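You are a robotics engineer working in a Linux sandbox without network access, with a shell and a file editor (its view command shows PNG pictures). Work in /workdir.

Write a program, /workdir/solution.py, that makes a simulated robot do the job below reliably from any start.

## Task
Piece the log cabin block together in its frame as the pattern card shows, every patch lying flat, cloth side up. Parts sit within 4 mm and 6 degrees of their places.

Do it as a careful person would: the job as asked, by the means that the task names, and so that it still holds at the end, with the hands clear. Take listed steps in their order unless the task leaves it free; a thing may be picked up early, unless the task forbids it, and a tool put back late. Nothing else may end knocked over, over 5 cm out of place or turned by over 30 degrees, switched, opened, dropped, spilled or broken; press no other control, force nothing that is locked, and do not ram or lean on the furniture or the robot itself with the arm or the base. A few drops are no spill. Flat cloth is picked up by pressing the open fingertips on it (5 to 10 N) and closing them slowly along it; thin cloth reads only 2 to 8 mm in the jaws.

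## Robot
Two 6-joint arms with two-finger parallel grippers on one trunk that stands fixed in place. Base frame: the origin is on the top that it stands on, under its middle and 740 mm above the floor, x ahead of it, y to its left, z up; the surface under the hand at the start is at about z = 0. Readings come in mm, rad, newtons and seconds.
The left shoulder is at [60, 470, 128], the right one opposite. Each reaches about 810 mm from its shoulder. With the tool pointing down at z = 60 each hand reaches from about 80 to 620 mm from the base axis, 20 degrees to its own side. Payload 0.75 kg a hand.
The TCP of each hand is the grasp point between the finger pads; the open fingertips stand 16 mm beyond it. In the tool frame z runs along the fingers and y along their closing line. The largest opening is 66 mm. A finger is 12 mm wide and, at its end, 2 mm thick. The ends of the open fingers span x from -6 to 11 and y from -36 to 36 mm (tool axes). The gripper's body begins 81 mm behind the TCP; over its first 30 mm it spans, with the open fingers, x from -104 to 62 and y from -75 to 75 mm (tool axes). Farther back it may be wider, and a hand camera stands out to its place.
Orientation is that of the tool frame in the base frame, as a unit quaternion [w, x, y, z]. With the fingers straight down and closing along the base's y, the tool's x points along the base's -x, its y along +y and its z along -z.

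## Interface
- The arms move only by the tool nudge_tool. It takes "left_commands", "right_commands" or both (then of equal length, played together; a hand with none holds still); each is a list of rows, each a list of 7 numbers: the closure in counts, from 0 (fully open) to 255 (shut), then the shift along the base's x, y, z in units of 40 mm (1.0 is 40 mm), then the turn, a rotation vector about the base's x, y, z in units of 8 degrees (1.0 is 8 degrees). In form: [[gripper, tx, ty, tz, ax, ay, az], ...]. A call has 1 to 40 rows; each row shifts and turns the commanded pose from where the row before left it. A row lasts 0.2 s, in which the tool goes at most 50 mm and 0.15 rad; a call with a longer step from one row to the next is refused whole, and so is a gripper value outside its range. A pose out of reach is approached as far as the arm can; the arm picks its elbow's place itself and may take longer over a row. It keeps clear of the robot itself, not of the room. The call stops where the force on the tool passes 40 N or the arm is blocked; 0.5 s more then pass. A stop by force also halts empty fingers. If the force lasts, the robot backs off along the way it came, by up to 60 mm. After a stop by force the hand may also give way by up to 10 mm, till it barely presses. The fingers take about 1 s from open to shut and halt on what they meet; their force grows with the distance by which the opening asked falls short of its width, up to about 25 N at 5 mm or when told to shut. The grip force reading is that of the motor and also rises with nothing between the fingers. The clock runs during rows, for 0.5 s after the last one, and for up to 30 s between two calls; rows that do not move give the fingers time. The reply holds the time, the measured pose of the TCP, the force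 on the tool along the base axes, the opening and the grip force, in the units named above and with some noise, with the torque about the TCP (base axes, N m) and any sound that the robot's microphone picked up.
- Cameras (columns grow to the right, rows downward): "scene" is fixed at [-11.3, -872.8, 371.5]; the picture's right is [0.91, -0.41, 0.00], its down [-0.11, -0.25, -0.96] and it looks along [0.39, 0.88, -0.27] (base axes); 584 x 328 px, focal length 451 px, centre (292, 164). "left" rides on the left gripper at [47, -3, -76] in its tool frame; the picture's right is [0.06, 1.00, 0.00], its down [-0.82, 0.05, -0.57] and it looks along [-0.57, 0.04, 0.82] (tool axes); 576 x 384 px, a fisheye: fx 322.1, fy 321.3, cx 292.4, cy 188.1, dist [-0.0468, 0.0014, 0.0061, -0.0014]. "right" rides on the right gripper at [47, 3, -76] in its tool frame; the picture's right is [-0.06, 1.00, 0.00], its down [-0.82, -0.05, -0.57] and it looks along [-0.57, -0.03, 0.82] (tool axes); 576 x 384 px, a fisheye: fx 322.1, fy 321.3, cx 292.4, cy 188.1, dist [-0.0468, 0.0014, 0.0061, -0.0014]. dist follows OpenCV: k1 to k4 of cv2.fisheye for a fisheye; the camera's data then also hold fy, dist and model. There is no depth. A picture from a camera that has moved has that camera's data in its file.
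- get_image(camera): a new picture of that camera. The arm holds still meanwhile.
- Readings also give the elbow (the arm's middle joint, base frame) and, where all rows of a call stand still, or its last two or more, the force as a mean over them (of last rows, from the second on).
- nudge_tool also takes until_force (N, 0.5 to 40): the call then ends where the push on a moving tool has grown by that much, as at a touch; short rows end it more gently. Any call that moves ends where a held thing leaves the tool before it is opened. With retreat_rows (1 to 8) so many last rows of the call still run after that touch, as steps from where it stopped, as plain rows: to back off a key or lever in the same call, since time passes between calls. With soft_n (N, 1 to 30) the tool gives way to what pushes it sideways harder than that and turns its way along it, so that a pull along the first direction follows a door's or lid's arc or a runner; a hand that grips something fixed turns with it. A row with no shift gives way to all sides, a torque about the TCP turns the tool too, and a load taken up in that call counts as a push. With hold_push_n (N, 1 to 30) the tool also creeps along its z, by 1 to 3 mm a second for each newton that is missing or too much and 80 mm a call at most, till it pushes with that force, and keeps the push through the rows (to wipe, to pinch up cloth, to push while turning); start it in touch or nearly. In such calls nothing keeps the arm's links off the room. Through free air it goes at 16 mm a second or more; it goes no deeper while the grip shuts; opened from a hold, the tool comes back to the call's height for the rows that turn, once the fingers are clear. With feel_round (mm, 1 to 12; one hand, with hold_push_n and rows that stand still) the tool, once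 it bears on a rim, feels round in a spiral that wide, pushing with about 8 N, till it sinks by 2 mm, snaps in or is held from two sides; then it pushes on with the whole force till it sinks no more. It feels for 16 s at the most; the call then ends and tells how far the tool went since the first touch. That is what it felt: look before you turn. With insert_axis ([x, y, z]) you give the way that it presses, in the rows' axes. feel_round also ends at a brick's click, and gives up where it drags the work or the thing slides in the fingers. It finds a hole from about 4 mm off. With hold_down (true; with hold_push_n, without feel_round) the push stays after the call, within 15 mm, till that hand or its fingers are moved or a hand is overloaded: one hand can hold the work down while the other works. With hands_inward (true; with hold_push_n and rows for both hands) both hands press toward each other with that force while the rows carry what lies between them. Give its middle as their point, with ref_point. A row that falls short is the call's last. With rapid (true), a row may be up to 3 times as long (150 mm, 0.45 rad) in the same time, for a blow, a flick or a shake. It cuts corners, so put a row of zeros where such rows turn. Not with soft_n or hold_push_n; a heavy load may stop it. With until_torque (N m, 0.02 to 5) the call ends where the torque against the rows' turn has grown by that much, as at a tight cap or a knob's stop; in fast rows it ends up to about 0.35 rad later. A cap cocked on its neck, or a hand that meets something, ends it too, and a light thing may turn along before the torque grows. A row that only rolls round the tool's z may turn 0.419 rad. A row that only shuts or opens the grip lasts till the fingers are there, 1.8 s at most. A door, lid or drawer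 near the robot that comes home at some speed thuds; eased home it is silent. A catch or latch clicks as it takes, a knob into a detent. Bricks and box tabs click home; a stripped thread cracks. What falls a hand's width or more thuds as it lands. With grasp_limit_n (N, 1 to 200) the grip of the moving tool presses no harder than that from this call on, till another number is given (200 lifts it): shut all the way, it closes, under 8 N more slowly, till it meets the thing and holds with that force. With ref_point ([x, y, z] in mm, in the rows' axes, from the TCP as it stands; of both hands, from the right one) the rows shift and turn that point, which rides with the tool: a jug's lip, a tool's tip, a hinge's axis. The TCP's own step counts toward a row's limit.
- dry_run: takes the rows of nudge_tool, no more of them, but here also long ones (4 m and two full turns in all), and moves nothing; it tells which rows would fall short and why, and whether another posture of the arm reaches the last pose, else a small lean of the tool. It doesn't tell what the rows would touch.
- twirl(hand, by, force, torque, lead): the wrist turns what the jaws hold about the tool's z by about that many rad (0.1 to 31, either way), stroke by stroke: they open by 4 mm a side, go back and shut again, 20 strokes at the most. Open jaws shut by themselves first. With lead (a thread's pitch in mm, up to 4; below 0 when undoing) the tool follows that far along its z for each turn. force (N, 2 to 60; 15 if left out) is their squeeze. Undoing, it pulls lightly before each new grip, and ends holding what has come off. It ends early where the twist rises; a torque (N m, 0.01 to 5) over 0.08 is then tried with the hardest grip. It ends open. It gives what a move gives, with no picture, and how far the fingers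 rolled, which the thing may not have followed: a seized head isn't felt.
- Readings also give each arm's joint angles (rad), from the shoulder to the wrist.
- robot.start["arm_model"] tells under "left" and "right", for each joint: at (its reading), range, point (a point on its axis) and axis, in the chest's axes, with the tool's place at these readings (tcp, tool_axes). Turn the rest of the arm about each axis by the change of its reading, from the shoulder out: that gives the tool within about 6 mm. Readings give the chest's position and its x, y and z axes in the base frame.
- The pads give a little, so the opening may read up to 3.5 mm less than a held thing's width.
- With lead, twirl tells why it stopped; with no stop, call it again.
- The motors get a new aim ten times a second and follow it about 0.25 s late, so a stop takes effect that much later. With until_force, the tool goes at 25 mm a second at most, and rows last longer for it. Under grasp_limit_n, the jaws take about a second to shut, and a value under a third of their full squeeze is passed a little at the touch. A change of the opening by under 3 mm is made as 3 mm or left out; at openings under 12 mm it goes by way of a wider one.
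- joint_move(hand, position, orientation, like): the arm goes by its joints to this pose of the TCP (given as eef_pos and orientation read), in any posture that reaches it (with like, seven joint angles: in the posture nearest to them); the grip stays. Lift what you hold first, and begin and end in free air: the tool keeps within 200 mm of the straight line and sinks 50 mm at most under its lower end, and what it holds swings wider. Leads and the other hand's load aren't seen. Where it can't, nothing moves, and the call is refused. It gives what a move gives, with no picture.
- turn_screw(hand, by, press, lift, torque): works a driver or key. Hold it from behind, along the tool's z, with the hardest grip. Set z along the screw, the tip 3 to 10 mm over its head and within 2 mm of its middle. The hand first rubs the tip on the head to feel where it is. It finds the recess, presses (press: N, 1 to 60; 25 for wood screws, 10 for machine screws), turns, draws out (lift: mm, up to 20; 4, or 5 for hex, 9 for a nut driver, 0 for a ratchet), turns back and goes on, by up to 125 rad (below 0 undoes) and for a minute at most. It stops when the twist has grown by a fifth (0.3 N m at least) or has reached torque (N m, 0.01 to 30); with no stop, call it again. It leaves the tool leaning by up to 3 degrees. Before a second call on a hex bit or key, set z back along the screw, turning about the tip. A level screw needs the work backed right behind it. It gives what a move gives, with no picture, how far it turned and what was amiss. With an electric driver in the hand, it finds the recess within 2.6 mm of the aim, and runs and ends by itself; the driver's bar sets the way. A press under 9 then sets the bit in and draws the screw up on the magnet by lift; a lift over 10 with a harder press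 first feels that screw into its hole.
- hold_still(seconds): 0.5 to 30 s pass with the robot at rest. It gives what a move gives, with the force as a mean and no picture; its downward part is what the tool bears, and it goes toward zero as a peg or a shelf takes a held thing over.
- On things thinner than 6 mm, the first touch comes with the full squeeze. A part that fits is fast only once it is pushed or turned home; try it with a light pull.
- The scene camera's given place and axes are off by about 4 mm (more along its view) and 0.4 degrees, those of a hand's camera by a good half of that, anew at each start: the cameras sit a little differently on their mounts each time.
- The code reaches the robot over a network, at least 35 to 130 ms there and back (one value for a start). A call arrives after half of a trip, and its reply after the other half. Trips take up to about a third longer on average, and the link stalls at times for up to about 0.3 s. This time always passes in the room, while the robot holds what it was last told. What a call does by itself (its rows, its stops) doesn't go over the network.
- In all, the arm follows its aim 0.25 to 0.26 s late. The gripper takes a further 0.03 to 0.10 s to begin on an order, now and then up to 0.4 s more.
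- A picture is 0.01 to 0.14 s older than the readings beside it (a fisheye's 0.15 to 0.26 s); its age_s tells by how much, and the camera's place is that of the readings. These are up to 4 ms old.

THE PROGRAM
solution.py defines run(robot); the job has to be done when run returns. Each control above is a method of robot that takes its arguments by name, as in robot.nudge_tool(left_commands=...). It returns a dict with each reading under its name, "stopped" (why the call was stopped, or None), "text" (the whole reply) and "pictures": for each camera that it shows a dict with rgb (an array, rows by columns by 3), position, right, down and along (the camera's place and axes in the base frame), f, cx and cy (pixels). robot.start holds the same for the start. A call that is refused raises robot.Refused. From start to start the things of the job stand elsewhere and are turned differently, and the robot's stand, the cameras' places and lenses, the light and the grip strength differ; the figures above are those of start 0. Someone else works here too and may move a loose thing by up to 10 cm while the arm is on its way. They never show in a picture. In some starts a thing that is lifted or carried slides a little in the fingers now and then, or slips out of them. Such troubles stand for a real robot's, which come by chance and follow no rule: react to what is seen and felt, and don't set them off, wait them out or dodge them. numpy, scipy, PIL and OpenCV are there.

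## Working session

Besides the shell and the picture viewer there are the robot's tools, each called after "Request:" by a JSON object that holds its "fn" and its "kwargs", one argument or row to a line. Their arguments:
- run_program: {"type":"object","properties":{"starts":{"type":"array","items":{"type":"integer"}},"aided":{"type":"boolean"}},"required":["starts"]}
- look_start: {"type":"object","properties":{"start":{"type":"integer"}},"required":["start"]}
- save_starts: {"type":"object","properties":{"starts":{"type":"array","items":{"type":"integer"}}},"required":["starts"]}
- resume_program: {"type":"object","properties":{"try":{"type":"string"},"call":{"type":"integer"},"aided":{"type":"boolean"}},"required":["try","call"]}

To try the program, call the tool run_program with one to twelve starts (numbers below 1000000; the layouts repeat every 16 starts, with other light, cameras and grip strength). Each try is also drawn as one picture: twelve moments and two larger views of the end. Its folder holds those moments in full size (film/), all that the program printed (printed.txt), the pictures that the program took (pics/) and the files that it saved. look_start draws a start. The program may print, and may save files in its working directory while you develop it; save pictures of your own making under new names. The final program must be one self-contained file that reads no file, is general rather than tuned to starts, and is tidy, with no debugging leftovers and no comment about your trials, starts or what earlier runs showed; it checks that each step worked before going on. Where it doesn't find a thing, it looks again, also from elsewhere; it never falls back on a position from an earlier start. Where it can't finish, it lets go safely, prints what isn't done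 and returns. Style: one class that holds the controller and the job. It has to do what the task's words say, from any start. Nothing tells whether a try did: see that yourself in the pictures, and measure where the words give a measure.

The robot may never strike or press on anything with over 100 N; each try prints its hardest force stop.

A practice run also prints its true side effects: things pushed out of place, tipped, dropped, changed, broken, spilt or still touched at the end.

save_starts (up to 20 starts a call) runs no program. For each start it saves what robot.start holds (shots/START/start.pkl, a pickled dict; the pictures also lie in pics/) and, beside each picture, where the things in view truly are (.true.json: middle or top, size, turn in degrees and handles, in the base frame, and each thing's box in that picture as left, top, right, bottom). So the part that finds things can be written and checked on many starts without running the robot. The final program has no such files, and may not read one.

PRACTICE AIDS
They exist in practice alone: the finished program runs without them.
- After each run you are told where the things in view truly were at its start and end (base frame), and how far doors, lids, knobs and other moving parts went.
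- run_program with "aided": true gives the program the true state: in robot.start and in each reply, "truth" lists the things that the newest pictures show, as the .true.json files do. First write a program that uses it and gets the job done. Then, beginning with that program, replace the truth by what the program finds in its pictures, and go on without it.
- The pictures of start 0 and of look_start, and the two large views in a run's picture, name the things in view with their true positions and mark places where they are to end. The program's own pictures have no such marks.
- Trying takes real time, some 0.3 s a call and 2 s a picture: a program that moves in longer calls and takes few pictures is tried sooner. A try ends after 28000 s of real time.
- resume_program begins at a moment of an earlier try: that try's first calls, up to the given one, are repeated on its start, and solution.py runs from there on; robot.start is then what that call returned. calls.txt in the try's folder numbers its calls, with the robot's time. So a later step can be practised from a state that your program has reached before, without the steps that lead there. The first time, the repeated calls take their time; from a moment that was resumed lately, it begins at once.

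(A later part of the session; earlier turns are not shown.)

```bash
cd /workdir; cat src/f_main.py; echo -------; cat src/x_dev1.py src/x_run2.py src/x_run5.py; echo ------; cat dev/rp.py dev/w9.py dev/rq.py dev/w5.py dev/ed.py
```

```text
    # ----------------------------------------------------------------- the job

    def free_hands(self):
        """After a trouble: put down what is still held, and lift the fingers clear."""
        for arm in self.arms:
            patch = arm.load
            if patch:
                hold = SimpleNamespace(pose=invert(patch.pose))
                spots = [(*self.stance(arm, patch, spot, hold, False), spot) for spot in self.shared_spots(patch)]
                strain, spin, spot = min(spots, key=lambda option: option[0], default=(np.inf, 0, None))
                if strain == np.inf:
                    position, axes = self.pose_of(patch)
                    spot = lying(patch, *position[:2], yaw_of(axes), self.surroundings(patch, (position, axes)).max())
                self.set_down(patch, spun(spot, spin))
            self.rise(arm)

    def advance(self, patch):
        """Take the next step that brings a patch nearer to lying in its slot."""
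        if patch.pose is None:
            self.find(patch)
        elif not patch.unsure:
            shift, angle = self.misplacement(patch)
            near = np.hypot(*shift) < 10 and angle < 0.2 and patch.pose[0][2] < FLOOR + THICK + 5
            if patch.up != "cloth":
                near, move = False, self.plan_roll(patch)
            else:
                move = None if near and (self.flat_pose(patch) or patch.tries % 2) else self.plan(patch)
            if move is None:
                (self.ease_in if near else self.ease_out)(patch)
            else:
                self.pick(patch, move)
                move.finish(patch, move.goal)
        if patch.unsure:
            self.measure(patch)

    def sew(self):
        """Work on the outermost patch that is not in place, till none is left."""
        while True:
            todo = [patch for patch in reversed(self.patches)
                    if patch.tries < 24 and not (self.seated(patch) and self.leaves_room(patch))]
            if not todo:
                return
            todo[0].tries += 1
            with reported():
                self.free_hands()
                self.advance(todo[0])

    def inspect(self):
        """Look the block over from two sides; a patch that shows in neither view is in doubt."""
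        laid, fits = [patch for patch in self.patches if self.seated(patch)], []
        for patch in laid:
            self.loosen(patch, RESTING)
        for heading in (0.8, -0.8):
            fits.append(self.look(self.face(self.arms, self.frame.pose[0] + [0, 0, THICK], 300, heading, 0.3)))
        for patch in laid:
            patch.unsure = not any(fit and self.confirms(fit, patch) for fit in fits)
        return all(self.seated(patch) for patch in laid)

    def run(self):
        left, right = self.arms
        with reported():
            self.read_card(left, self.calibrate(left))
            self.calibrate(right)
            for station in STATIONS:
                with reported():
                    self.scan(station)
            for patch in reversed(self.patches):
                if patch.pose is None:
                    with reported():
                        self.find(patch)
            for _ in range(3):
                self.sew()
                if self.inspect():
                    break
        for step in (self.free_hands, self.free_hands, lambda: self.park(left), lambda: self.park(right)):
            with reported():
                step()
        undone = [patch.name for patch in self.patches if not self.seated(patch)]
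        print("Not in place: " + ", ".join(undone) if undone else "The block is pieced together.")
-------


# ---- development harness
import pickle, copy, traceback, builtins
np.set_printoptions(suppress=True, linewidth=200, precision=2)
ORDER = "red cream yellow green teal pink white blue purple orange beige brown black".split()
LOG = open('say.txt', 'w')


def print(*a):
    builtins.print(*a)
    builtins.print('PRINT', *a, file=LOG, flush=True)


class Spy:
    def __init__(self, robot):
        self.r, self.start, self.truth, self.t, self.n = robot, robot.start, {}, 0, 0
        self.note(robot.start)

    def note(self, reply):
        if 'truth' in reply:
            self.truth.update({t['name'].split()[0]: t for t in reply['truth']})
        self.t = reply.get('t', self.t)
        if reply.get('stopped'):
            builtins.print('STOP', reply['stopped'], file=LOG)
        self.reply = reply if 'left_contact_force' in reply else getattr(self, 'reply', None)
        return reply

    def __getattr__(self, name):
        if name == 'reply':
            raise AttributeError
        def call(**kw):
            self.n += 1
            return self.note(getattr(self.r, name)(**kw))
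        return call


def sup(fit):
    return ' '.join(k[:3] + ':' + ''.join('-' if s is None else str(min(9, int(s * 10))) for s in v) for k, v in sorted(fit.support.items()))


class Dev(Quilter):
    def __init__(self, robot):
        super().__init__(Spy(robot))
        self.record = []

    def say(self, *a):
        builtins.print('[%.0f #%d]' % (self.robot.t, self.robot.n), *a, file=LOG, flush=True)

    def snap(self, arm):
        view = super().snap(arm)
        state = copy.deepcopy({k: v for k, v in self.__dict__.items() if k in ('arms', 'frame', 'patches', 'doubt', 'card', 'active')}, {id(x): None for a in self.arms for x in (a.lens, a.blind)})
        picture = dict(view.lens); picture['rgb'] = cv2.imencode('.png', picture['rgb'])[1]
        self.record.append(dict(n=self.robot.n, arm=arm.name, picture=picture, state=state, truth=dict(self.robot.truth)))
        return view

    def match(self, view, frame_seen=None):
        fit = super().match(view, frame_seen)
        d = twist_to(self.camera(view), camera_pose(view.arm, view.joints, view.arm.errors + fit.change[view.arm.index]))
        self.say('match', view.arm.name[0], 'dcam', d[:3].round(1), (d[3:] * 1e3).round(0), 'sh%.0f' % (100 * fit.share), sup(fit))
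        return fit

    def keep(self, fit):
        super().keep(fit)
        self.record[-1]['after'] = dict(errors=[a.errors.copy() for a in self.arms], poses={b.name: b.pose for b in [self.frame, *self.patches]})
        return fit

    def compare(self, what, patch):
        t = self.robot.truth.get(patch.name)
        if patch.pose is None:
            return self.say(what, patch.name, 'unknown', t)
        pose = self.pose_of(patch)
        n = pose[1][:, 2]
        text = patch.up + ' est %s yaw %.1f tilt %.1f' % (pose[0].round(1), np.degrees(yaw_of(pose[1])), np.degrees(np.arccos(n[2])))
        if patch.holder:
            text += ' held %s' % patch.pose[0].round(1)
        elif patch.slot is not None and np.hypot(*self.misplacement(patch)[0]) < 30:
            text += ' off %s' % self.misplacement(patch)[0].round(1)
        if t:
            text += ' | true %s %s tilt %s err %s' % (t['centre'], t['yaw'], t['tilt'], (pose[0] - t['centre']).round(1))
        self.say(what, patch.name, text)

    def watch(self, patch, doubt):
        super().watch(patch, doubt)
        self.compare('WATCH', patch)

    def measure(self, patch):
        try:
            super().measure(patch)
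        finally:
            self.compare('MEASURED', patch)

    def find(self, patch):
        super().find(patch)
        self.compare('FOUND', patch)

    def guesses(self, view, patch, *a):
        self.quiet = True
        g = super().guesses(view, patch, *a)
        self.quiet = False
        self.say('  guesses', patch.name, ' '.join('%s %.2f%s' % (x.up, x.cost, x.pose[0].round()) for x in g))
        return g

    quiet = False

    def print_belies(self, view, patch):
        b = super().print_belies(view, patch)
        if b:
            self.say('  BELIED', patch.name, patch.up)
        return b

    def plan_roll(self, patch):
        t = time.process_time()
        move = super().plan_roll(patch)
        self.say('==== ROLL', patch.name, patch.up, move and (move.arm.name, round(move.cost, 1), move.goal[0].round(), np.degrees(yaw_of(move.goal[1])).round()), '%.1fs' % (time.process_time() - t))
        return move

    def sight_patches(self, view, patches, height, *a):
        best = super().sight_patches(view, patches, height, *a)
        if not self.quiet: self.say('  sight', height, ' '.join('%s %.2f%s' % (p.name[:3], c, pose[0][:2].round()) for p, (c, pose) in zip(patches, best) if c < 1.55))
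        return best

    def sight_card(self, view, feet):
        b = super().sight_card(view, feet)
        self.say('  card %.2f hidden %.2f' % (b.cost, b.hidden), np.round(b.foot, 2), all(np.allclose(s, dict(zip(ORDER, log_cabin(3, 1)))[p.name]) for s, p in zip(b.slots, self.patches)))
        return b

    def plan(self, patch):
        t = time.process_time()
        move = super().plan(patch)
        if move:
            self.say('====', patch.name, move.arm.name, 'cost %.1f' % move.cost, move.finish.__name__, 'lean %.0f' % np.degrees(np.arcsin(move.hold.pose[1][0, 2])), move.hold.pose[0], move.hold.opening, move.goal[0].round(), '%.1fs' % (time.process_time() - t))
        else:
            self.say('====', patch.name, 'no plan')
        return move

    def drag(self, patch, point, shift):
        self.say('DRAG', patch.name, point, shift)
        super().drag(patch, point, shift)

    def settle(self, arm, pose, level=0.6, height=1.2, tries=6, learn=True):
        self.trace = []
        try:
            ok = super().settle(arm, pose, level, height, tries, learn)
            self.say('  settle', ok, ' '.join(self.trace))
        finally:
            self.trace = None
        return ok

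    trace = None

    def glide(self, arm, pose, learn=True):
        super().glide(arm, pose, learn)
        d = twist_to(pose, self.tool(arm))
        if self.trace is not None:
            self.trace.append('(%.1f %.1f %.1f|%.0f)' % (*d[:3], 1e3 * d[5]))
        elif not learn:
            self.say('  glide', d[:3].round(1), (1e3 * d[3:]).round(), self.robot.reply.get(arm.name + '_contact_force'))

    def travel(self, arm, goal):
        super().travel(arm, goal)
        d = twist_to(tool_pose(arm, goal, arm.errors), self.tool(arm))
        self.say('  travel', arm.name[0], self.tool(arm)[0].round(0), 'err', d[:3].round(1), (d[3:] * 1e3).round(0))

    def save(self):
        pickle.dump(self.record, open('log.pkl', 'wb'))
        for p in self.patches:
            self.compare('END', p)


def run(robot):
    q = Dev(robot)
    try:
        q.run()
    except Exception:
        print(traceback.format_exc())
    finally:
        q.save()


class Flip(Dev):
    flipped = False

    def sew(self):
        if not self.flipped:
            self.flipped = True
            P = {p.name: p for p in self.patches}
            k = int(abs(self.robot.truth['red']['centre'][0])) % 5
            for name in [['beige', 'red'], ['cream', 'black'], ['white', 'brown'], ['yellow', 'beige'], ['orange', 'cream']][k]:
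                with reported():
                    p = P[name]
                    move = self.plan_roll(p)
                    self.pick(p, move)
                    self.roll_over(p, move.goal)
                    self.find(p)
        super().sew()


def run(robot):
    q = Flip(robot)
    try:
        q.run()
    except Exception:
        print(traceback.format_exc())
    finally:
        q.save()
------
"""replay recorded pictures against the current source"""
import sys,pickle,copy,types,numpy as np,cv2,glob,functools
from mont import mont
def source(extra=()):
    import os
    parts=['a_head','b_arm','c_see','d_find','e_job','f_main','x_dev1']+list(extra)
    m=types.ModuleType('S'); src=''.join(open(f'/workdir/src/{p}.py').read() for p in parts); open('/tmp/S.py','w').write(src); exec(compile(src,'/tmp/S.py','exec'),m.__dict__); m.time=types.SimpleNamespace(sleep=lambda t:None,process_time=lambda:0); return m
S=source()
@functools.lru_cache(2)
def load(run):
    if '_' not in run: run='%03d_start%s'%(int(run.split('.')[0]),run.split('.')[1])
    return pickle.load(open(f'/workdir/runs/{run}/log.pkl','rb'))
def entry(run,n): return [e for e in load(run) if e['n']>=n][0]
class One:
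    def __init__(s,e): s.e=e
    def get_image(s,camera):
        p=dict(s.e['picture']); p['rgb']=cv2.imdecode(p['rgb'],1); return {'pictures':{camera:p}}
def restore(e,after=False):
    q=S.Quilter.__new__(S.Quilter); q.__dict__.update(copy.deepcopy(e['state'])); q.robot=One(e)
    for p in q.patches:
        p.cloth=np.array(S.CLOTHS[p.name][1]); vars(p).update(S.shape(p,getattr(p,'up','cloth')))
    for a in q.arms: a.lens=dict(e['picture'],rgb=np.zeros((384,576,3))); a.blind=None
    q.P={p.name:p for p in q.patches}
    arm=[a for a in q.arms if a.name==e['arm']][0]
    if after and 'after' in e:
        for a,x in zip(q.arms,e['after']['errors']): a.errors=x.copy()
        for b in [q.frame,*q.patches]: b.pose=e['after']['poses'][b.name]
    return q,q.snap(arm)
def draw(q,view,fit,scale=1,gamma=0.8):
    im=(255*(view.lens['rgb'][...,::-1]/255)**gamma).astype(np.uint8); im=cv2.resize(im,None,fx=scale,fy=scale,interpolation=cv2.INTER_CUBIC)
    if hasattr(fit,'outline'):
        o=fit.outline; u=o.pixels[:,2]+o.normals*fit.moved[:,None]
        for p,t,s in zip(u,fit.trust,fit.seen):
            if s: cv2.circle(im,tuple(((p+.5)*scale-.5).round().astype(int).tolist()),1,(0,255,0) if t>0.5 else (0,0,255),-1)
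    return im
from rp import *
from types import SimpleNamespace as NS
for a in sys.argv[1:]:
    run,name,ns=a.split(':')
    for n in map(int,ns.split(',')):
        e=entry(run,n); q,v=restore(e); p=q.P[name]; p.pose=None; t=e['truth'][name]; off=q.frame.pose[0]-np.r_[e['truth']['block']['centre'][:2],0]
        true=np.array(t['centre'])+off
        print(run,e['n'],name,true.round(),t['tilt']); out=[]
        for k in range(2):
            G=q.guesses(v,p,true+[30,-15,0],out); out.append(G[0].pose)
            for g in G:
                if g.cost>1.3: continue
                vars(p).update(S.shape(p,g.up)); q.put(p,g.pose,q.freedom(p)); fit=q.match(v)
                p.pose=S.shifted(p.pose,fit.change[p.index])
                rim=S.carry(p.pose,S.corners(p.half)); sink=(q.heights(rim,p)-rim[:,2]).max()
                print('    %s %-5s %.2f %s -> %s tilt %.0f sink %.0f %s %s'%('T' if np.hypot(*(g.pose[0]-true)[:2])<12 else ' ',g.up,g.cost,g.pose[0].round(),p.pose[0].round(),np.degrees(np.arccos(p.pose[1][2,2])),sink,S.sup(NS(support={name:fit.support.get(name,[])})),'belied'*int(q.print_belies(v,p))))
                p.pose=None
from rp import *
ims=[]; sc=float(sys.argv[1])
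for a in sys.argv[2:]:
    run,ns=a.split(':')
    for n in map(int,ns.split(',')):
        e=entry(run,n); q,v=restore(e)
        for p in q.patches:
            if p.holder: q.loosen(p,2*S.HELD)
        pose=None
        if q.frame.pose is None:
            print('tips',q.find_fingertips(v),v.arm.errors[S.MOUNT]*[1,1,1,1e3,1e3,1e3]); score,pose=q.sight_frame(v); print(score,pose[0]); q.put(q.frame,pose,(40,40,.1,.001,.001,.2))
        fit=q.match(v,pose); im=draw(q,v,fit,sc); cv2.putText(im,f'{run} {n}',(5,im.shape[0]-8),0,0.6,(0,255,255),1); ims.append(im)
        print(run,n,S.sup(fit))
cv2.imwrite('/workdir/pics/a.png',mont(ims,2 if sc>1.2 else 3))
from rp import *
# crops round a patch's true place: run:name:n,n,...
ims=[]
for a in sys.argv[1:]:
    run,name,ns=a.split(':')
    for n in map(int,ns.split(',')):
        e=entry(run,n); q,v=restore(e); t=e['truth'][name]
        off=q.frame.pose[0]-np.r_[e['truth']['block']['centre'][:2],0]
        u=S.project(v.lens,q.camera(v),np.array(t['centre'])+off); d=np.linalg.norm(q.camera(v)[0]-t['centre']); r=int(np.clip(322*(t['size'][0]/2+30)/d,40,190))
        im=cv2.copyMakeBorder(v.lens['rgb'][...,::-1],300,300,300,300,0); x,y=np.clip(u,0,[575,383]).astype(int)+300
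        im=cv2.resize(im[y-r:y+r,x-r:x+r],(290,290),interpolation=cv2.INTER_CUBIC); cv2.putText(im,f"{run} {e['n']} {name} {t['tilt']} d{d:.0f}",(3,14),0,0.45,(255,0,0),1); ims.append(im)
cv2.imwrite('/workdir/pics/a.png',mont(ims,5))
def sub(fn, pairs):
    fn='/workdir/src/'+fn; s=open(fn).read()
    for a,b in pairs:
        assert s.count(a)==1,(fn,a,s.count(a))
        s=s.replace(a,b)
    open(fn,'w').write(s)
def between(fn, a, b, new):
    fn='/workdir/src/'+fn; s=open(fn).read()
    assert s.count(a)==1,(fn,a,s.count(a))
    i=s.index(a); j=s.index(b,i+1) if b else len(s)
    open(fn,'w').write(s[:i]+new+s[j:])
```

```bash
cd /workdir/dev; time python3 w9.py 16.1:beige:171,173,220,257 12.5:white:340,367 2>&1 | tail -70; ls ../runs | tail -30
```

```text
16.1 171 beige [412. -92.  27.] 7
      side  0.59 [ 451. -109.   22.] -> [ 451. -107.   17.] tilt 1 sink 21 bei:5696 
    T cloth 0.60 [415. -90.  35.] -> [412. -91.  28.] tilt 2 sink 7 bei:9899 
    T wood  0.67 [415. -90.  35.] -> [412. -91.  28.] tilt 2 sink 7 bei:9899 
    T cloth 0.60 [415. -90.  35.] -> [412. -91.  28.] tilt 2 sink 7 bei:9899 
      side  0.67 [ 313. -110.   22.] -> [ 311. -108.   18.] tilt 5 sink 15 bei:5887 
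    T wood  0.67 [415. -90.  35.] -> [412. -91.  28.] tilt 2 sink 7 bei:9899 
16.1 173 beige [412. -92.  27.] 7
      wood  0.37 [ 449. -111.   17.] -> [ 450. -115.   17.] tilt 4 sink 7 bei:8479 
      cloth 0.38 [ 449. -111.   17.] -> [ 451. -113.   12.] tilt 4 sink 12 bei:8489 belied
      side  0.50 [ 452. -117.   22.] -> [ 454. -118.   18.] tilt 7 sink 22 bei:7699 
    T cloth 0.60 [413. -96.  35.] -> [413. -94.  31.] tilt 5 sink -2 bei:9988 
    T wood  0.77 [415. -94.  35.] -> [415. -96.  37.] tilt 14 sink -3 bei:7888 belied
      side  0.96 [ 435. -116.   22.] -> [ 435. -117.   18.] tilt 7 sink 13 bei:6698 
16.1 220 beige [411. -93.  27.] 7
      wood  0.44 [ 449. -117.   26.] -> [ 450. -116.   20.] tilt 5 sink 6 bei:8778 
      cloth 0.45 [ 447. -117.   26.] -> [ 447. -115.   18.] tilt 5 sink 15 bei:7578 belied
      side  0.55 [ 450. -117.   22.] -> [ 451. -118.   18.] tilt 6 sink 22 bei:6599 
    T cloth 0.59 [413. -96.  35.] -> [412. -94.  31.] tilt 5 sink -2 bei:9998 
      wood  0.73 [ 424. -110.   17.] -> [ 422. -113.   12.] tilt 4 sink 12 bei:7785 belied
      side  0.92 [ 395. -193.   30.] -> [ 397. -188.   29.] tilt 10 sink 6 bei:8288 
16.1 257 beige [409. -93.  27.] 7
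      cloth 0.82 [ 326. -105.   17.] -> [ 327. -108.   21.] tilt 3 sink -1 bei:6582 belied
      side  0.87 [ 309. -112.   22.] -> [ 307. -109.   12.] tilt 7 sink 37 bei:6578 
      wood  0.88 [ 326. -105.   17.] -> [ 325. -108.   20.] tilt 1 sink -3 bei:6582 
      cloth 0.80 [ 381. -170.   17.] -> [ 379. -171.   15.] tilt 7 sink 12 bei:6458 
      side  0.83 [ 309. -110.   22.] -> [ 306. -109.   13.] tilt 7 sink 19 bei:5768 
      wood  0.83 [ 364. -109.   17.] -> [ 362. -110.   20.] tilt 7 sink 1 bei:6176 
12.5 340 white [ 301. -179.   14.] 90
    T side  0.55 [ 299. -177.   14.] -> [ 298. -182.   14.] tilt 26 sink 6 whi:7888 
      wood  0.96 [240. -45.  26.] -> [241. -44.  26.] tilt 6 sink 7 whi:3787 
    T cloth 1.30 [ 299. -174.    9.] -> [ 298. -171.   16.] tilt 2 sink -5 whi:7055 belied
      wood  0.96 [240. -45.  26.] -> [241. -44.  26.] tilt 6 sink 7 whi:3787 
12.5 367 white [ 296. -186.    9.] 180
    T wood  0.60 [ 294. -187.    9.] -> [ 293. -186.    7.] tilt 0 sink 2 whi:8888 
      side  1.29 [ 532. -122.   14.] -> [ 526. -122.   11.] tilt 8 sink 7 whi:9994 
      wood  0.96 [383. -51.  26.] -> [384. -52.  24.] tilt 11 sink 2 whi:6244 
      side  1.29 [ 532. -122.   14.] -> [ 526. -122.   11.] tilt 8 sink 7 whi:9994 
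008_start7
009_start17
009_start19
009_start22
009_start24
009_start25
009_start26
009_start27
009_start28
009_start29
009_start30
009_start31
010_start0
010_start4
010_start7
011_start4
012_start1
012_start5
012_start6
013_start1
013_start2
013_start3
013_start5
013_start6
013_start8
014_start2
015_start0
016_start1
016_start3
016_start6
real	0m24.603s
user	0m33.316s
sys	0m2.264s
```

```bash
cd /workdir/runs; grep -v -e '  travel' -e '  settle' -e '  glide' 016_start6/say.txt | cut -c1-260 | sed -n '20,140p'
```

```text
[44 #18] match r dcam [ 1.9  1.1 -1.1] [ 14. -16.  34.] sh81 fra:6887
[44 #18] match r dcam [ 1.9  1.1 -1.1] [ 14. -16.  34.] sh81 fra:6887
[44 #18] match r dcam [ 1.9  1.1 -1.1] [ 14. -16.  34.] sh81 fra:6887
[44 #18] match r dcam [ 1.9  1.1 -1.1] [ 14. -16.  34.] sh81 fra:6887
[44 #18] match r dcam [ 1.9  1.1 -1.1] [ 14. -16.  34.] sh81 fra:6887
[44 #18] match r dcam [ 1.9  1.1 -1.1] [ 14. -16.  34.] sh81 fra:6887
[51 #20] match r dcam [ 2.6  0.1 -1. ] [-13.  -3.   5.] sh83 fra:8588
[59 #22] match r dcam [ 0.5  0.6 -0.5] [-1.  8. -1.] sh83 fra:7987
[63 #24] match r dcam [ 0.4 -0.4 -0.2] [ 0.  1. -3.] sh84 fra:8888
[66 #26]   sight 18.0 bro 1.38[ 676. -309.] bei 1.08[ 323. -239.] ora 0.27[ 313. -262.] whi 0.55[ 239. -381.] gre 1.17[ 564. -345.] yel 0.97[555. 256.] cre 0.75[ 176. -368.]
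[66 #26] match r dcam [-1.  -0.2 -0.9] [ 0. -0.  0.] sh80 fra:7786 ora:8888
[70 #28]   sight 18.0 bla 1.41[ 827. -199.] bro 0.08[ 410. -313.] bei 0.87[ 326. -240.] whi 0.19[ 236. -381.] tea 0.05[ 388. -401.] gre 0.11[ 559. -348.] cre 0.61[ 233. -129.]
[70 #28] match r dcam [-0.4 -0.4  1.6] [-3. -4. -5.] sh87 bro:8997 fra:8898 gre:8898 ora:8888 tea:7858 whi:9989
[74 #30]   sight 18.0 bei 0.82[ 326. -240.] cre 0.79[ 421. -447.]
[74 #30] match r dcam [ 0.4 -0.8  0.1] [ 0.  1. -2.] sh84 bro:8889 fra:8888 ora:8889 tea:7897 whi:8-8-
[78 #32]   sight 18.0 bei 1.02[ 240. -100.] cre 0.28[ 224. -502.]
[78 #32] match r dcam [-0.6  0.2 -0.3] [-1. -3.  1.] sh87 bro:89-9 cre:8999 fra:8898 gre:8989 ora:89-9 tea:868- whi:9899
[82 #34]   sight 18.0 bla 0.97[-55.  46.] bei 0.90[ 325. -236.] red 0.04[208. 208.]
[82 #34] match r dcam [ 0.7 -0.9 -0.3] [ 1.  2. -3.] sh80 fra:6688 ora:88-6 red:--89
[87 #36]   sight 18.0 bla 0.27[238.  87.] bei 0.79[351. 165.]
[87 #36] match r dcam [ 0.9 -0.8  0.1] [ 4.  0. -2.] sh82 bla:8769 fra:8788 red:8888
[95 #39]   sight 18.0 bei 0.87[391. 198.] pur 0.05[461. 371.] pin 0.98[337. 364.] yel 1.19[550. 285.]
[95 #39] match l dcam [1.4 1.4 0.1] [-4.  3.  1.] sh84 bla:77-- fra:-898 pur:9799
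[98 #41]   sight 18.0 bei 0.88[359. 209.] blu 0.07[156. 298.] pin 0.14[323. 357.] yel 0.14[556. 279.]
[98 #41] match l dcam [-0.7  1.1 -0.9] [-3. -1.  2.] sh83 bla:789- blu:6878 fra:8798 ora:8--- pin:8989 pur:8879 red:8997 yel:9888
[103 #43]   sight 18.0 bei 0.81[408. 199.]
[103 #43] match l dcam [-0.5 -0.2 -0.5] [-0.  1. -0.] sh83 blu:7999 pin:989- yel:8886
[108 #45]   sight 18.0 bei 0.34[358. 196.]
[108 #45] match l dcam [ 0.5  0.2 -0.9] [-1. -1. -0.] sh80 bla:8998 blu:8279 fra:7888 red:9458 yel:99--
[111 #47]   guesses beige cloth 0.40[359. 195.   9.] wood 0.55[359. 195.   9.] side 1.16[364. 208.  14.]
[115 #49]   guesses beige cloth 0.47[360. 194.   9.] wood 0.63[360. 194.   9.] side 1.19[359. 203.  14.]
[115 #50] match l dcam [0.4 0.2 0.2] [ 0.  0. -1.] sh82 bei:9899 bla:689- fra:7778 pin:8989 red:6--- yel:9888
[122 #52] match l dcam [ 0.3  0.2 -0.1] [ 0.  3. -0.] sh81 bei:8999 bla:59-8 pin:8989 pur:797- red:7-5- yel:9889
[122 #52] MEASURED beige cloth est [359.2 194.7   9. ] yaw 2.8 tilt 0.0 | true [354.0, 196.0, 9.0] -177.0 tilt 0 err [ 5.2 -1.3 -0. ]
[122 #52] FOUND beige cloth est [359.2 194.7   9. ] yaw 2.8 tilt 0.0 | true [354.0, 196.0, 9.0] -177.0 tilt 0 err [ 5.2 -1.3 -0. ]
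[122 #52] ==== ROLL yellow cloth ('left', np.float64(0.2), array([500., 251.,  16.]), np.float64(-30.0)) 0.6s
[132 #54] match l dcam [-0.4  0.2  0.9] [ 0. -0. -0.] sh85 pur:9-9- yel:8997
[134 #56] match l dcam [-0.1  0.   0.6] [ 0. -1.  0.] sh76 yel:8995
[144 #62] match l dcam [-0.  -0.8  0.4] [4. 0. 1.] sh81 bei:-7-7 bro:86-- fra:9988 ora:87-- whi:7--- yel:8366
[144 #62] WATCH yellow cloth est [499.  246.6  72. ] yaw -28.3 tilt 52.3 held [ 2.5 -0.4 15.8] | true [493.0, 249.0, 73.0] -30.0 tilt 52 err [ 6.  -2.4 -1. ]
[158 #72]   guesses yellow cloth 0.52[509. 265.   9.] side 0.53[506. 260.  14.] wood 0.74[504. 251.   9.]
[162 #74]   guesses yellow cloth 0.52[504. 265.   9.] side 0.52[504. 259.  14.] wood 0.73[501. 251.   9.]
[162 #75] match l dcam [ 0.1  0.1 -0. ] [-2.  0. -1.] sh64 bei:87-6 bla:4-8- fra:---8 pur:69-9 yel:0853
[170 #77] match l dcam [-0.8  0.   0.3] [2. 0. 0.] sh70 bei:98-7 blu:--3- pur:7999 red:---8 yel:0725
[170 #77]   BELIED yellow cloth
[182 #80] match l dcam [-0.4  0.2  0.6] [-0. -1.  0.] sh73 bei:8898 bla:7887 blu:6856 fra:48-6 pin:--9- pur:69-6 red:88-- yel:0635
[189 #82] match l dcam [ 0.2 -0.3  0.3] [-1. -0. -1.] sh57 bei:97-6 fra:--88 pur:58-8 yel:0752
[189 #82]   BELIED yellow cloth
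[189 #82] MEASURED yellow unknown {'name': 'yellow patch strip', 'centre': [498.0, 262.0, 14.0], 'size': [55.0, 27.0, 18.0], 'yaw': -32.0, 'tilt': 90, 'foot_top_z': [0.0, 27.0]}
PRINT the yellow patch is not where it should be
[189 #83] match l dcam [-0.2  0.1  0.4] [1. 1. 1.] sh71 bei:87-5 fra:--88 pur:58-8 yel:8488
[196 #85] match l dcam [ 0.  -0.1  0.2] [ 0.  2. -0.] sh76 bei:99-6 blu:--4- pin:---- pur:7999 red:---8 yel:8478
[208 #88] match l dcam [ 0.  -0.3  0.7] [ 1. -2. -0.] sh75 bei:8898 bla:7877 blu:6849 fra:47-6 pur:69-6 red:88-- yel:7088
[208 #88] MEASURED yellow side est [502.  257.7  14.9] yaw 148.1 tilt 19.8 | true [498.0, 262.0, 14.0] -32.0 tilt 90 err [ 4.  -4.3  0.9]
[208 #88] FOUND yellow side est [502.  257.7  14.9] yaw 148.1 tilt 19.8 | true [498.0, 262.0, 14.0] -32.0 tilt 90 err [ 4.  -4.3  0.9]
[208 #88] ==== ROLL beige cloth ('left', np.float64(0.1), array([350., 188.,  16.]), np.float64(0.0)) 0.8s
[217 #90] match l dcam [ 0.3  0.2 -0.1] [-0. -0. -1.] sh77 bei:9889 bla:589- fra:7788 pin:8989 yel:5357
[220 #92] match l dcam [0.  0.2 0.2] [-1.  1. -1.] sh66 bei:88-- bla:5-9- fra:---7 pin:7-8- yel:244-
[229 #98] match l dcam [0.5 0.  0.2] [-1. -2. -0.] sh86 bei:88-- pin:89-9 pur:-89- yel:-5--
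[229 #98] WATCH beige cloth est [349.9 190.5  71.8] yaw 1.4 tilt 53.1 held [ 3.6  0.5 16. ] | true [344.0, 191.0, 72.0] -179.0 tilt 53 err [ 5.9 -0.5 -0.2]
[242 #107]   guesses beige cloth 0.39[353. 182.   9.] side 0.43[349. 180.  14.] wood 0.47[353. 182.   9.]
[247 #109]   guesses beige cloth 0.43[353. 178.   9.] side 0.50[348. 181.  14.] wood 0.53[353. 178.   9.]
[247 #110] match l dcam [ 0.1  0.1 -0.2] [-0.  0. -1.] sh77 bei:6558 bla:689- fra:8788 pin:8989 red:7--8 yel:8487
[254 #112] match l dcam [-0.8  0.1 -0.2] [ 0.  1. -2.] sh69 bei:4543 bla:69-9 pin:8989 pur:897- yel:737-
[266 #115] match l dcam [ 0.  -0.3  0.4] [-0.  0. -2.] sh77 bei:4422 bla:7868 fra:7898 ora:78-- pin:899- whi:87--
[273 #117] match l dcam [ 0.4 -0.4 -0.1] [1. 0. 1.] sh76 bei:6788 bla:589- fra:7788 pin:8989 yel:6368
[273 #117]   BELIED beige cloth
[273 #117] MEASURED beige unknown {'name': 'beige patch strip', 'centre': [344.0, 179.0, 14.0], 'size': [167.0, 27.0, 18.0], 'yaw': 179.0, 'tilt': 90, 'foot_top_z': [0.0, 27.0]}
PRINT the beige patch is not where it should be
[273 #118] match l dcam [0.  0.1 0.1] [ 0.  0. -0.] sh79 bei:8889 bla:589- fra:7788 pin:8989 yel:6268
[279 #120] match l dcam [-0.3  0.5 -0.2] [-0.  2. -0.] sh80 bei:8898 bla:68-9 pin:8989 pur:896- yel:747-
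[279 #120] MEASURED beige side est [348.5 178.5  13.5] yaw -0.7 tilt 0.0 | true [344.0, 179.0, 14.0] 179.0 tilt 90 err [ 4.5 -0.5 -0.5]
[279 #120] FOUND beige side est [348.5 178.5  13.5] yaw -0.7 tilt 0.0 | true [344.0, 179.0, 14.0] 179.0 tilt 90 err [ 4.5 -0.5 -0.5]
[279 #120] ==== black left cost 1.1 lay lean 15 [-0.2   0.   17.72] 46.0 [279. -96.  17.] 0.5s
[285 #122] match l dcam [-0.1 -0.2 -0.9] [-0. -1.  0.] sh84 bei:88-8 bla:8996 blu:9669 fra:8888 pin:-8-- red:8469
[288 #124] match l dcam [ 0.5 -0.1 -0. ] [-0.  0.  2.] sh84 bei:878- bla:889- fra:9-88 red:9---
[298 #130] match l dcam [ 0.4 -0.5  0.1] [-2.  1. -2.] sh79 bla:77-9 bro:9-5- cre:79-- fra:--88 ora:66-- whi:79--
[298 #130] WATCH black cloth est [279.5 -98.1  62.5] yaw -90.4 tilt 0.2 held [ 4.4  0.  16.7] | true [277.0, -97.0, 62.0] -90.0 tilt 1 err [ 2.5 -1.1  0.5]
[300 #132] match l dcam [0.3 0.2 0.2] [-0. -0. -0.] sh77 bla:66-8 bro:9--- cre:79-- fra:4888 ora:89-- whi:79--
[300 #132] WATCH black cloth est [281.9 -97.6  38.2] yaw -90.5 tilt 0.6 held [ 3.6 -0.  16.8] | true [279.0, -96.0, 38.0] -90.0 tilt 1 err [ 2.9 -1.6  0.2]
[313 #144] match l dcam [ 0.2 -0.6  0. ] [ 0. -0.  0.] sh83 bla:87-9 bro:894- cre:79-- fra:8788 ora:8968 tea:--68 whi:79--
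[322 #147] match r dcam [0.2 0.6 0.7] [-1.  0. -2.] sh80 bei:88-- bla:6897 bro:9889 fra:8888 gre:888- ora:8898 pur:88-- tea:64-7 yel:23--
[322 #147] MEASURED black cloth est [279.5 -98.1  17.2] yaw -90.1 tilt 0.1 off [ 0.5 -1.8] | true [276.0, -96.0, 17.0] -90.0 tilt 0 err [ 3.5 -2.1  0.2]
[322 #147] DRAG black [279.5  -98.13  26.25] [-1.48  1.79]
[325 #149] match r dcam [ 0.3  0.1 -0.2] [ 1.  0. -1.] sh81 bei:86-4 bla:688- fra:8888
[334 #157] match r dcam [0.  0.4 0.1] [-2.  0. -1.] sh82 bei:85-8 bla:789- fra:8888
[340 #159] match r dcam [-0.5 -0.7  0.3] [ 1. -1.  0.] sh82 bei:888- bla:8688 blu:--5- bro:989- cre:6--- fra:8888 ora:88-9 red:8875 tea:98-6 whi:887-
[340 #159] MEASURED black cloth est [279.5 -95.2  17.3] yaw -90.3 tilt 0.1 off [0.4 1.1] | true [277.0, -94.0, 17.0] -90.0 tilt 0 err [ 2.5 -1.2  0.3]
[340 #159] DRAG black [279.49 -95.19  26.27] [-1.43 -1.09]
[343 #161] match r dcam [-0.3  0.1 -0.3] [ 0. -0.  0.] sh72 bla:7498 fra:8888 ora:88--
[351 #168] match r dcam [-0.1 -0.   0.1] [-0. -1. -0.] sh72 bla:8488 fra:8888 ora:88--
[362 #171] match r dcam [ 0.3 -0.8  0.2] [ 2. -0.  0.] sh82 bei:88-8 bla:6869 bro:9879 fra:8788 gre:98-- ora:888- tea:--87
[362 #171] MEASURED black cloth est [279.8 -95.2  17.2] yaw -90.1 tilt 0.0 off [0.8 1.1] | true [277.0, -94.0, 17.0] -90.0 tilt 0 err [ 2.8 -1.2  0.2]
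[362 #171] ==== brown right cost 0.1 lay lean 0 [ 4.   0.  16.7] 46.0 [377. -13.  17.] 0.3s
[367 #173] match r dcam [ 0.5  0.  -0. ] [-0.  0.  2.] sh83 bla:-7-- bro:8849 fra:--98 gre:9889 ora:988- tea:77-6 whi:-99-
[370 #175] match r dcam [ 0.7  0.3 -0.5] [-3.  2.  1.] sh80 bro:88-8 fra:--88 gre:8889 ora:988- tea:4896
[384 #182] match r dcam [-0.  -0.8  0.3] [ 5. -0. -1.] sh83 bei:88-- bro:87-8 fra:8878
[384 #182] WATCH brown cloth est [377.1 -14.2  63.3] yaw 179.5 tilt 0.5 held [ 3.7  0.1 16.8] | true [372.0, -13.0, 62.0] 180.0 tilt 1 err [ 5.1 -1.2  1.3]
[386 #184] match r dcam [0.1 0.  0.1] [-1. -1.  0.] sh82 bei:86-- bro:-7-- fra:98-8
[386 #184] WATCH brown cloth est [380.4 -15.2  39.3] yaw 179.8 tilt 0.1 held [ 3.8  0.1 16.8] | true [375.0, -14.0, 38.0] 180.0 tilt 0 err [ 5.4 -1.2  1.3]
[398 #195] match r dcam [ 0.4 -0.7  0.2] [1. 0. 1.] sh82 bei:88-- bla:868- bro:-8-9 fra:8888
[409 #198] match r dcam [ 0.9 -0.4  0. ] [ 1.  0. -2.] sh76 bla:878- bro:-7-9 fra:8767 ora:887-
[409 #198] MEASURED brown cloth est [377.3 -11.1  17.3] yaw -179.9 tilt 0.0 off [-0.2  1.5] | true [373.0, -10.0, 17.0] -180.0 tilt 0 err [ 4.3 -1.1  0.3]
[409 #198] ==== ROLL beige side ('left', np.float64(0.1), array([350., 188.,  15.]), np.float64(-60.0)) 0.9s
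[418 #201] match l dcam [ 0.4 -0.2 -0. ] [-1.  1.  1.] sh81 bei:8889 bla:789- bro:99-8 fra:7888 pin:8989 yel:5358
[420 #203] match l dcam [-0.2 -0.   0.2] [ 0. -0.  1.] sh81 bei:88-9 bro:9--- fra:--98 pin:6-7- yel:-4--
[432 #211] match l dcam [ 0.2 -0.4 -0.2] [-1.  0. -1.] sh55 bei:86-7 yel:2437
[432 #211] WATCH beige side est [350.6 189.9  70.7] yaw -60.0 tilt 52.0 held [ 4.9  0.  20.6] | true [346.0, 192.0, 71.0] 120.0 tilt 143 err [ 4.6 -2.1 -0.3]
[443 #218] MEASURED beige unknown {'name': 'beige patch strip', 'centre': [344.0, 190.0, 9.0], 'size': [167.0, 27.0, 18.0], 'yaw': 121.0, 'tilt': 180, 'foot_top_z': [0.0, 18.0]}
PRINT Traceback (most recent call last):
  File "solution.py", line 1735, in run
    q.run()
    ~~~~~^^
  File "solution.py", line 1536, in run
    self.sew()
    ~~~~~~~~^^
  File "solution.py", line 1729, in sew
    super().sew()
    ~~~~~~~~~~~^^
  File "solution.py", line 1510, in sew
    self.advance(todo[0])
```

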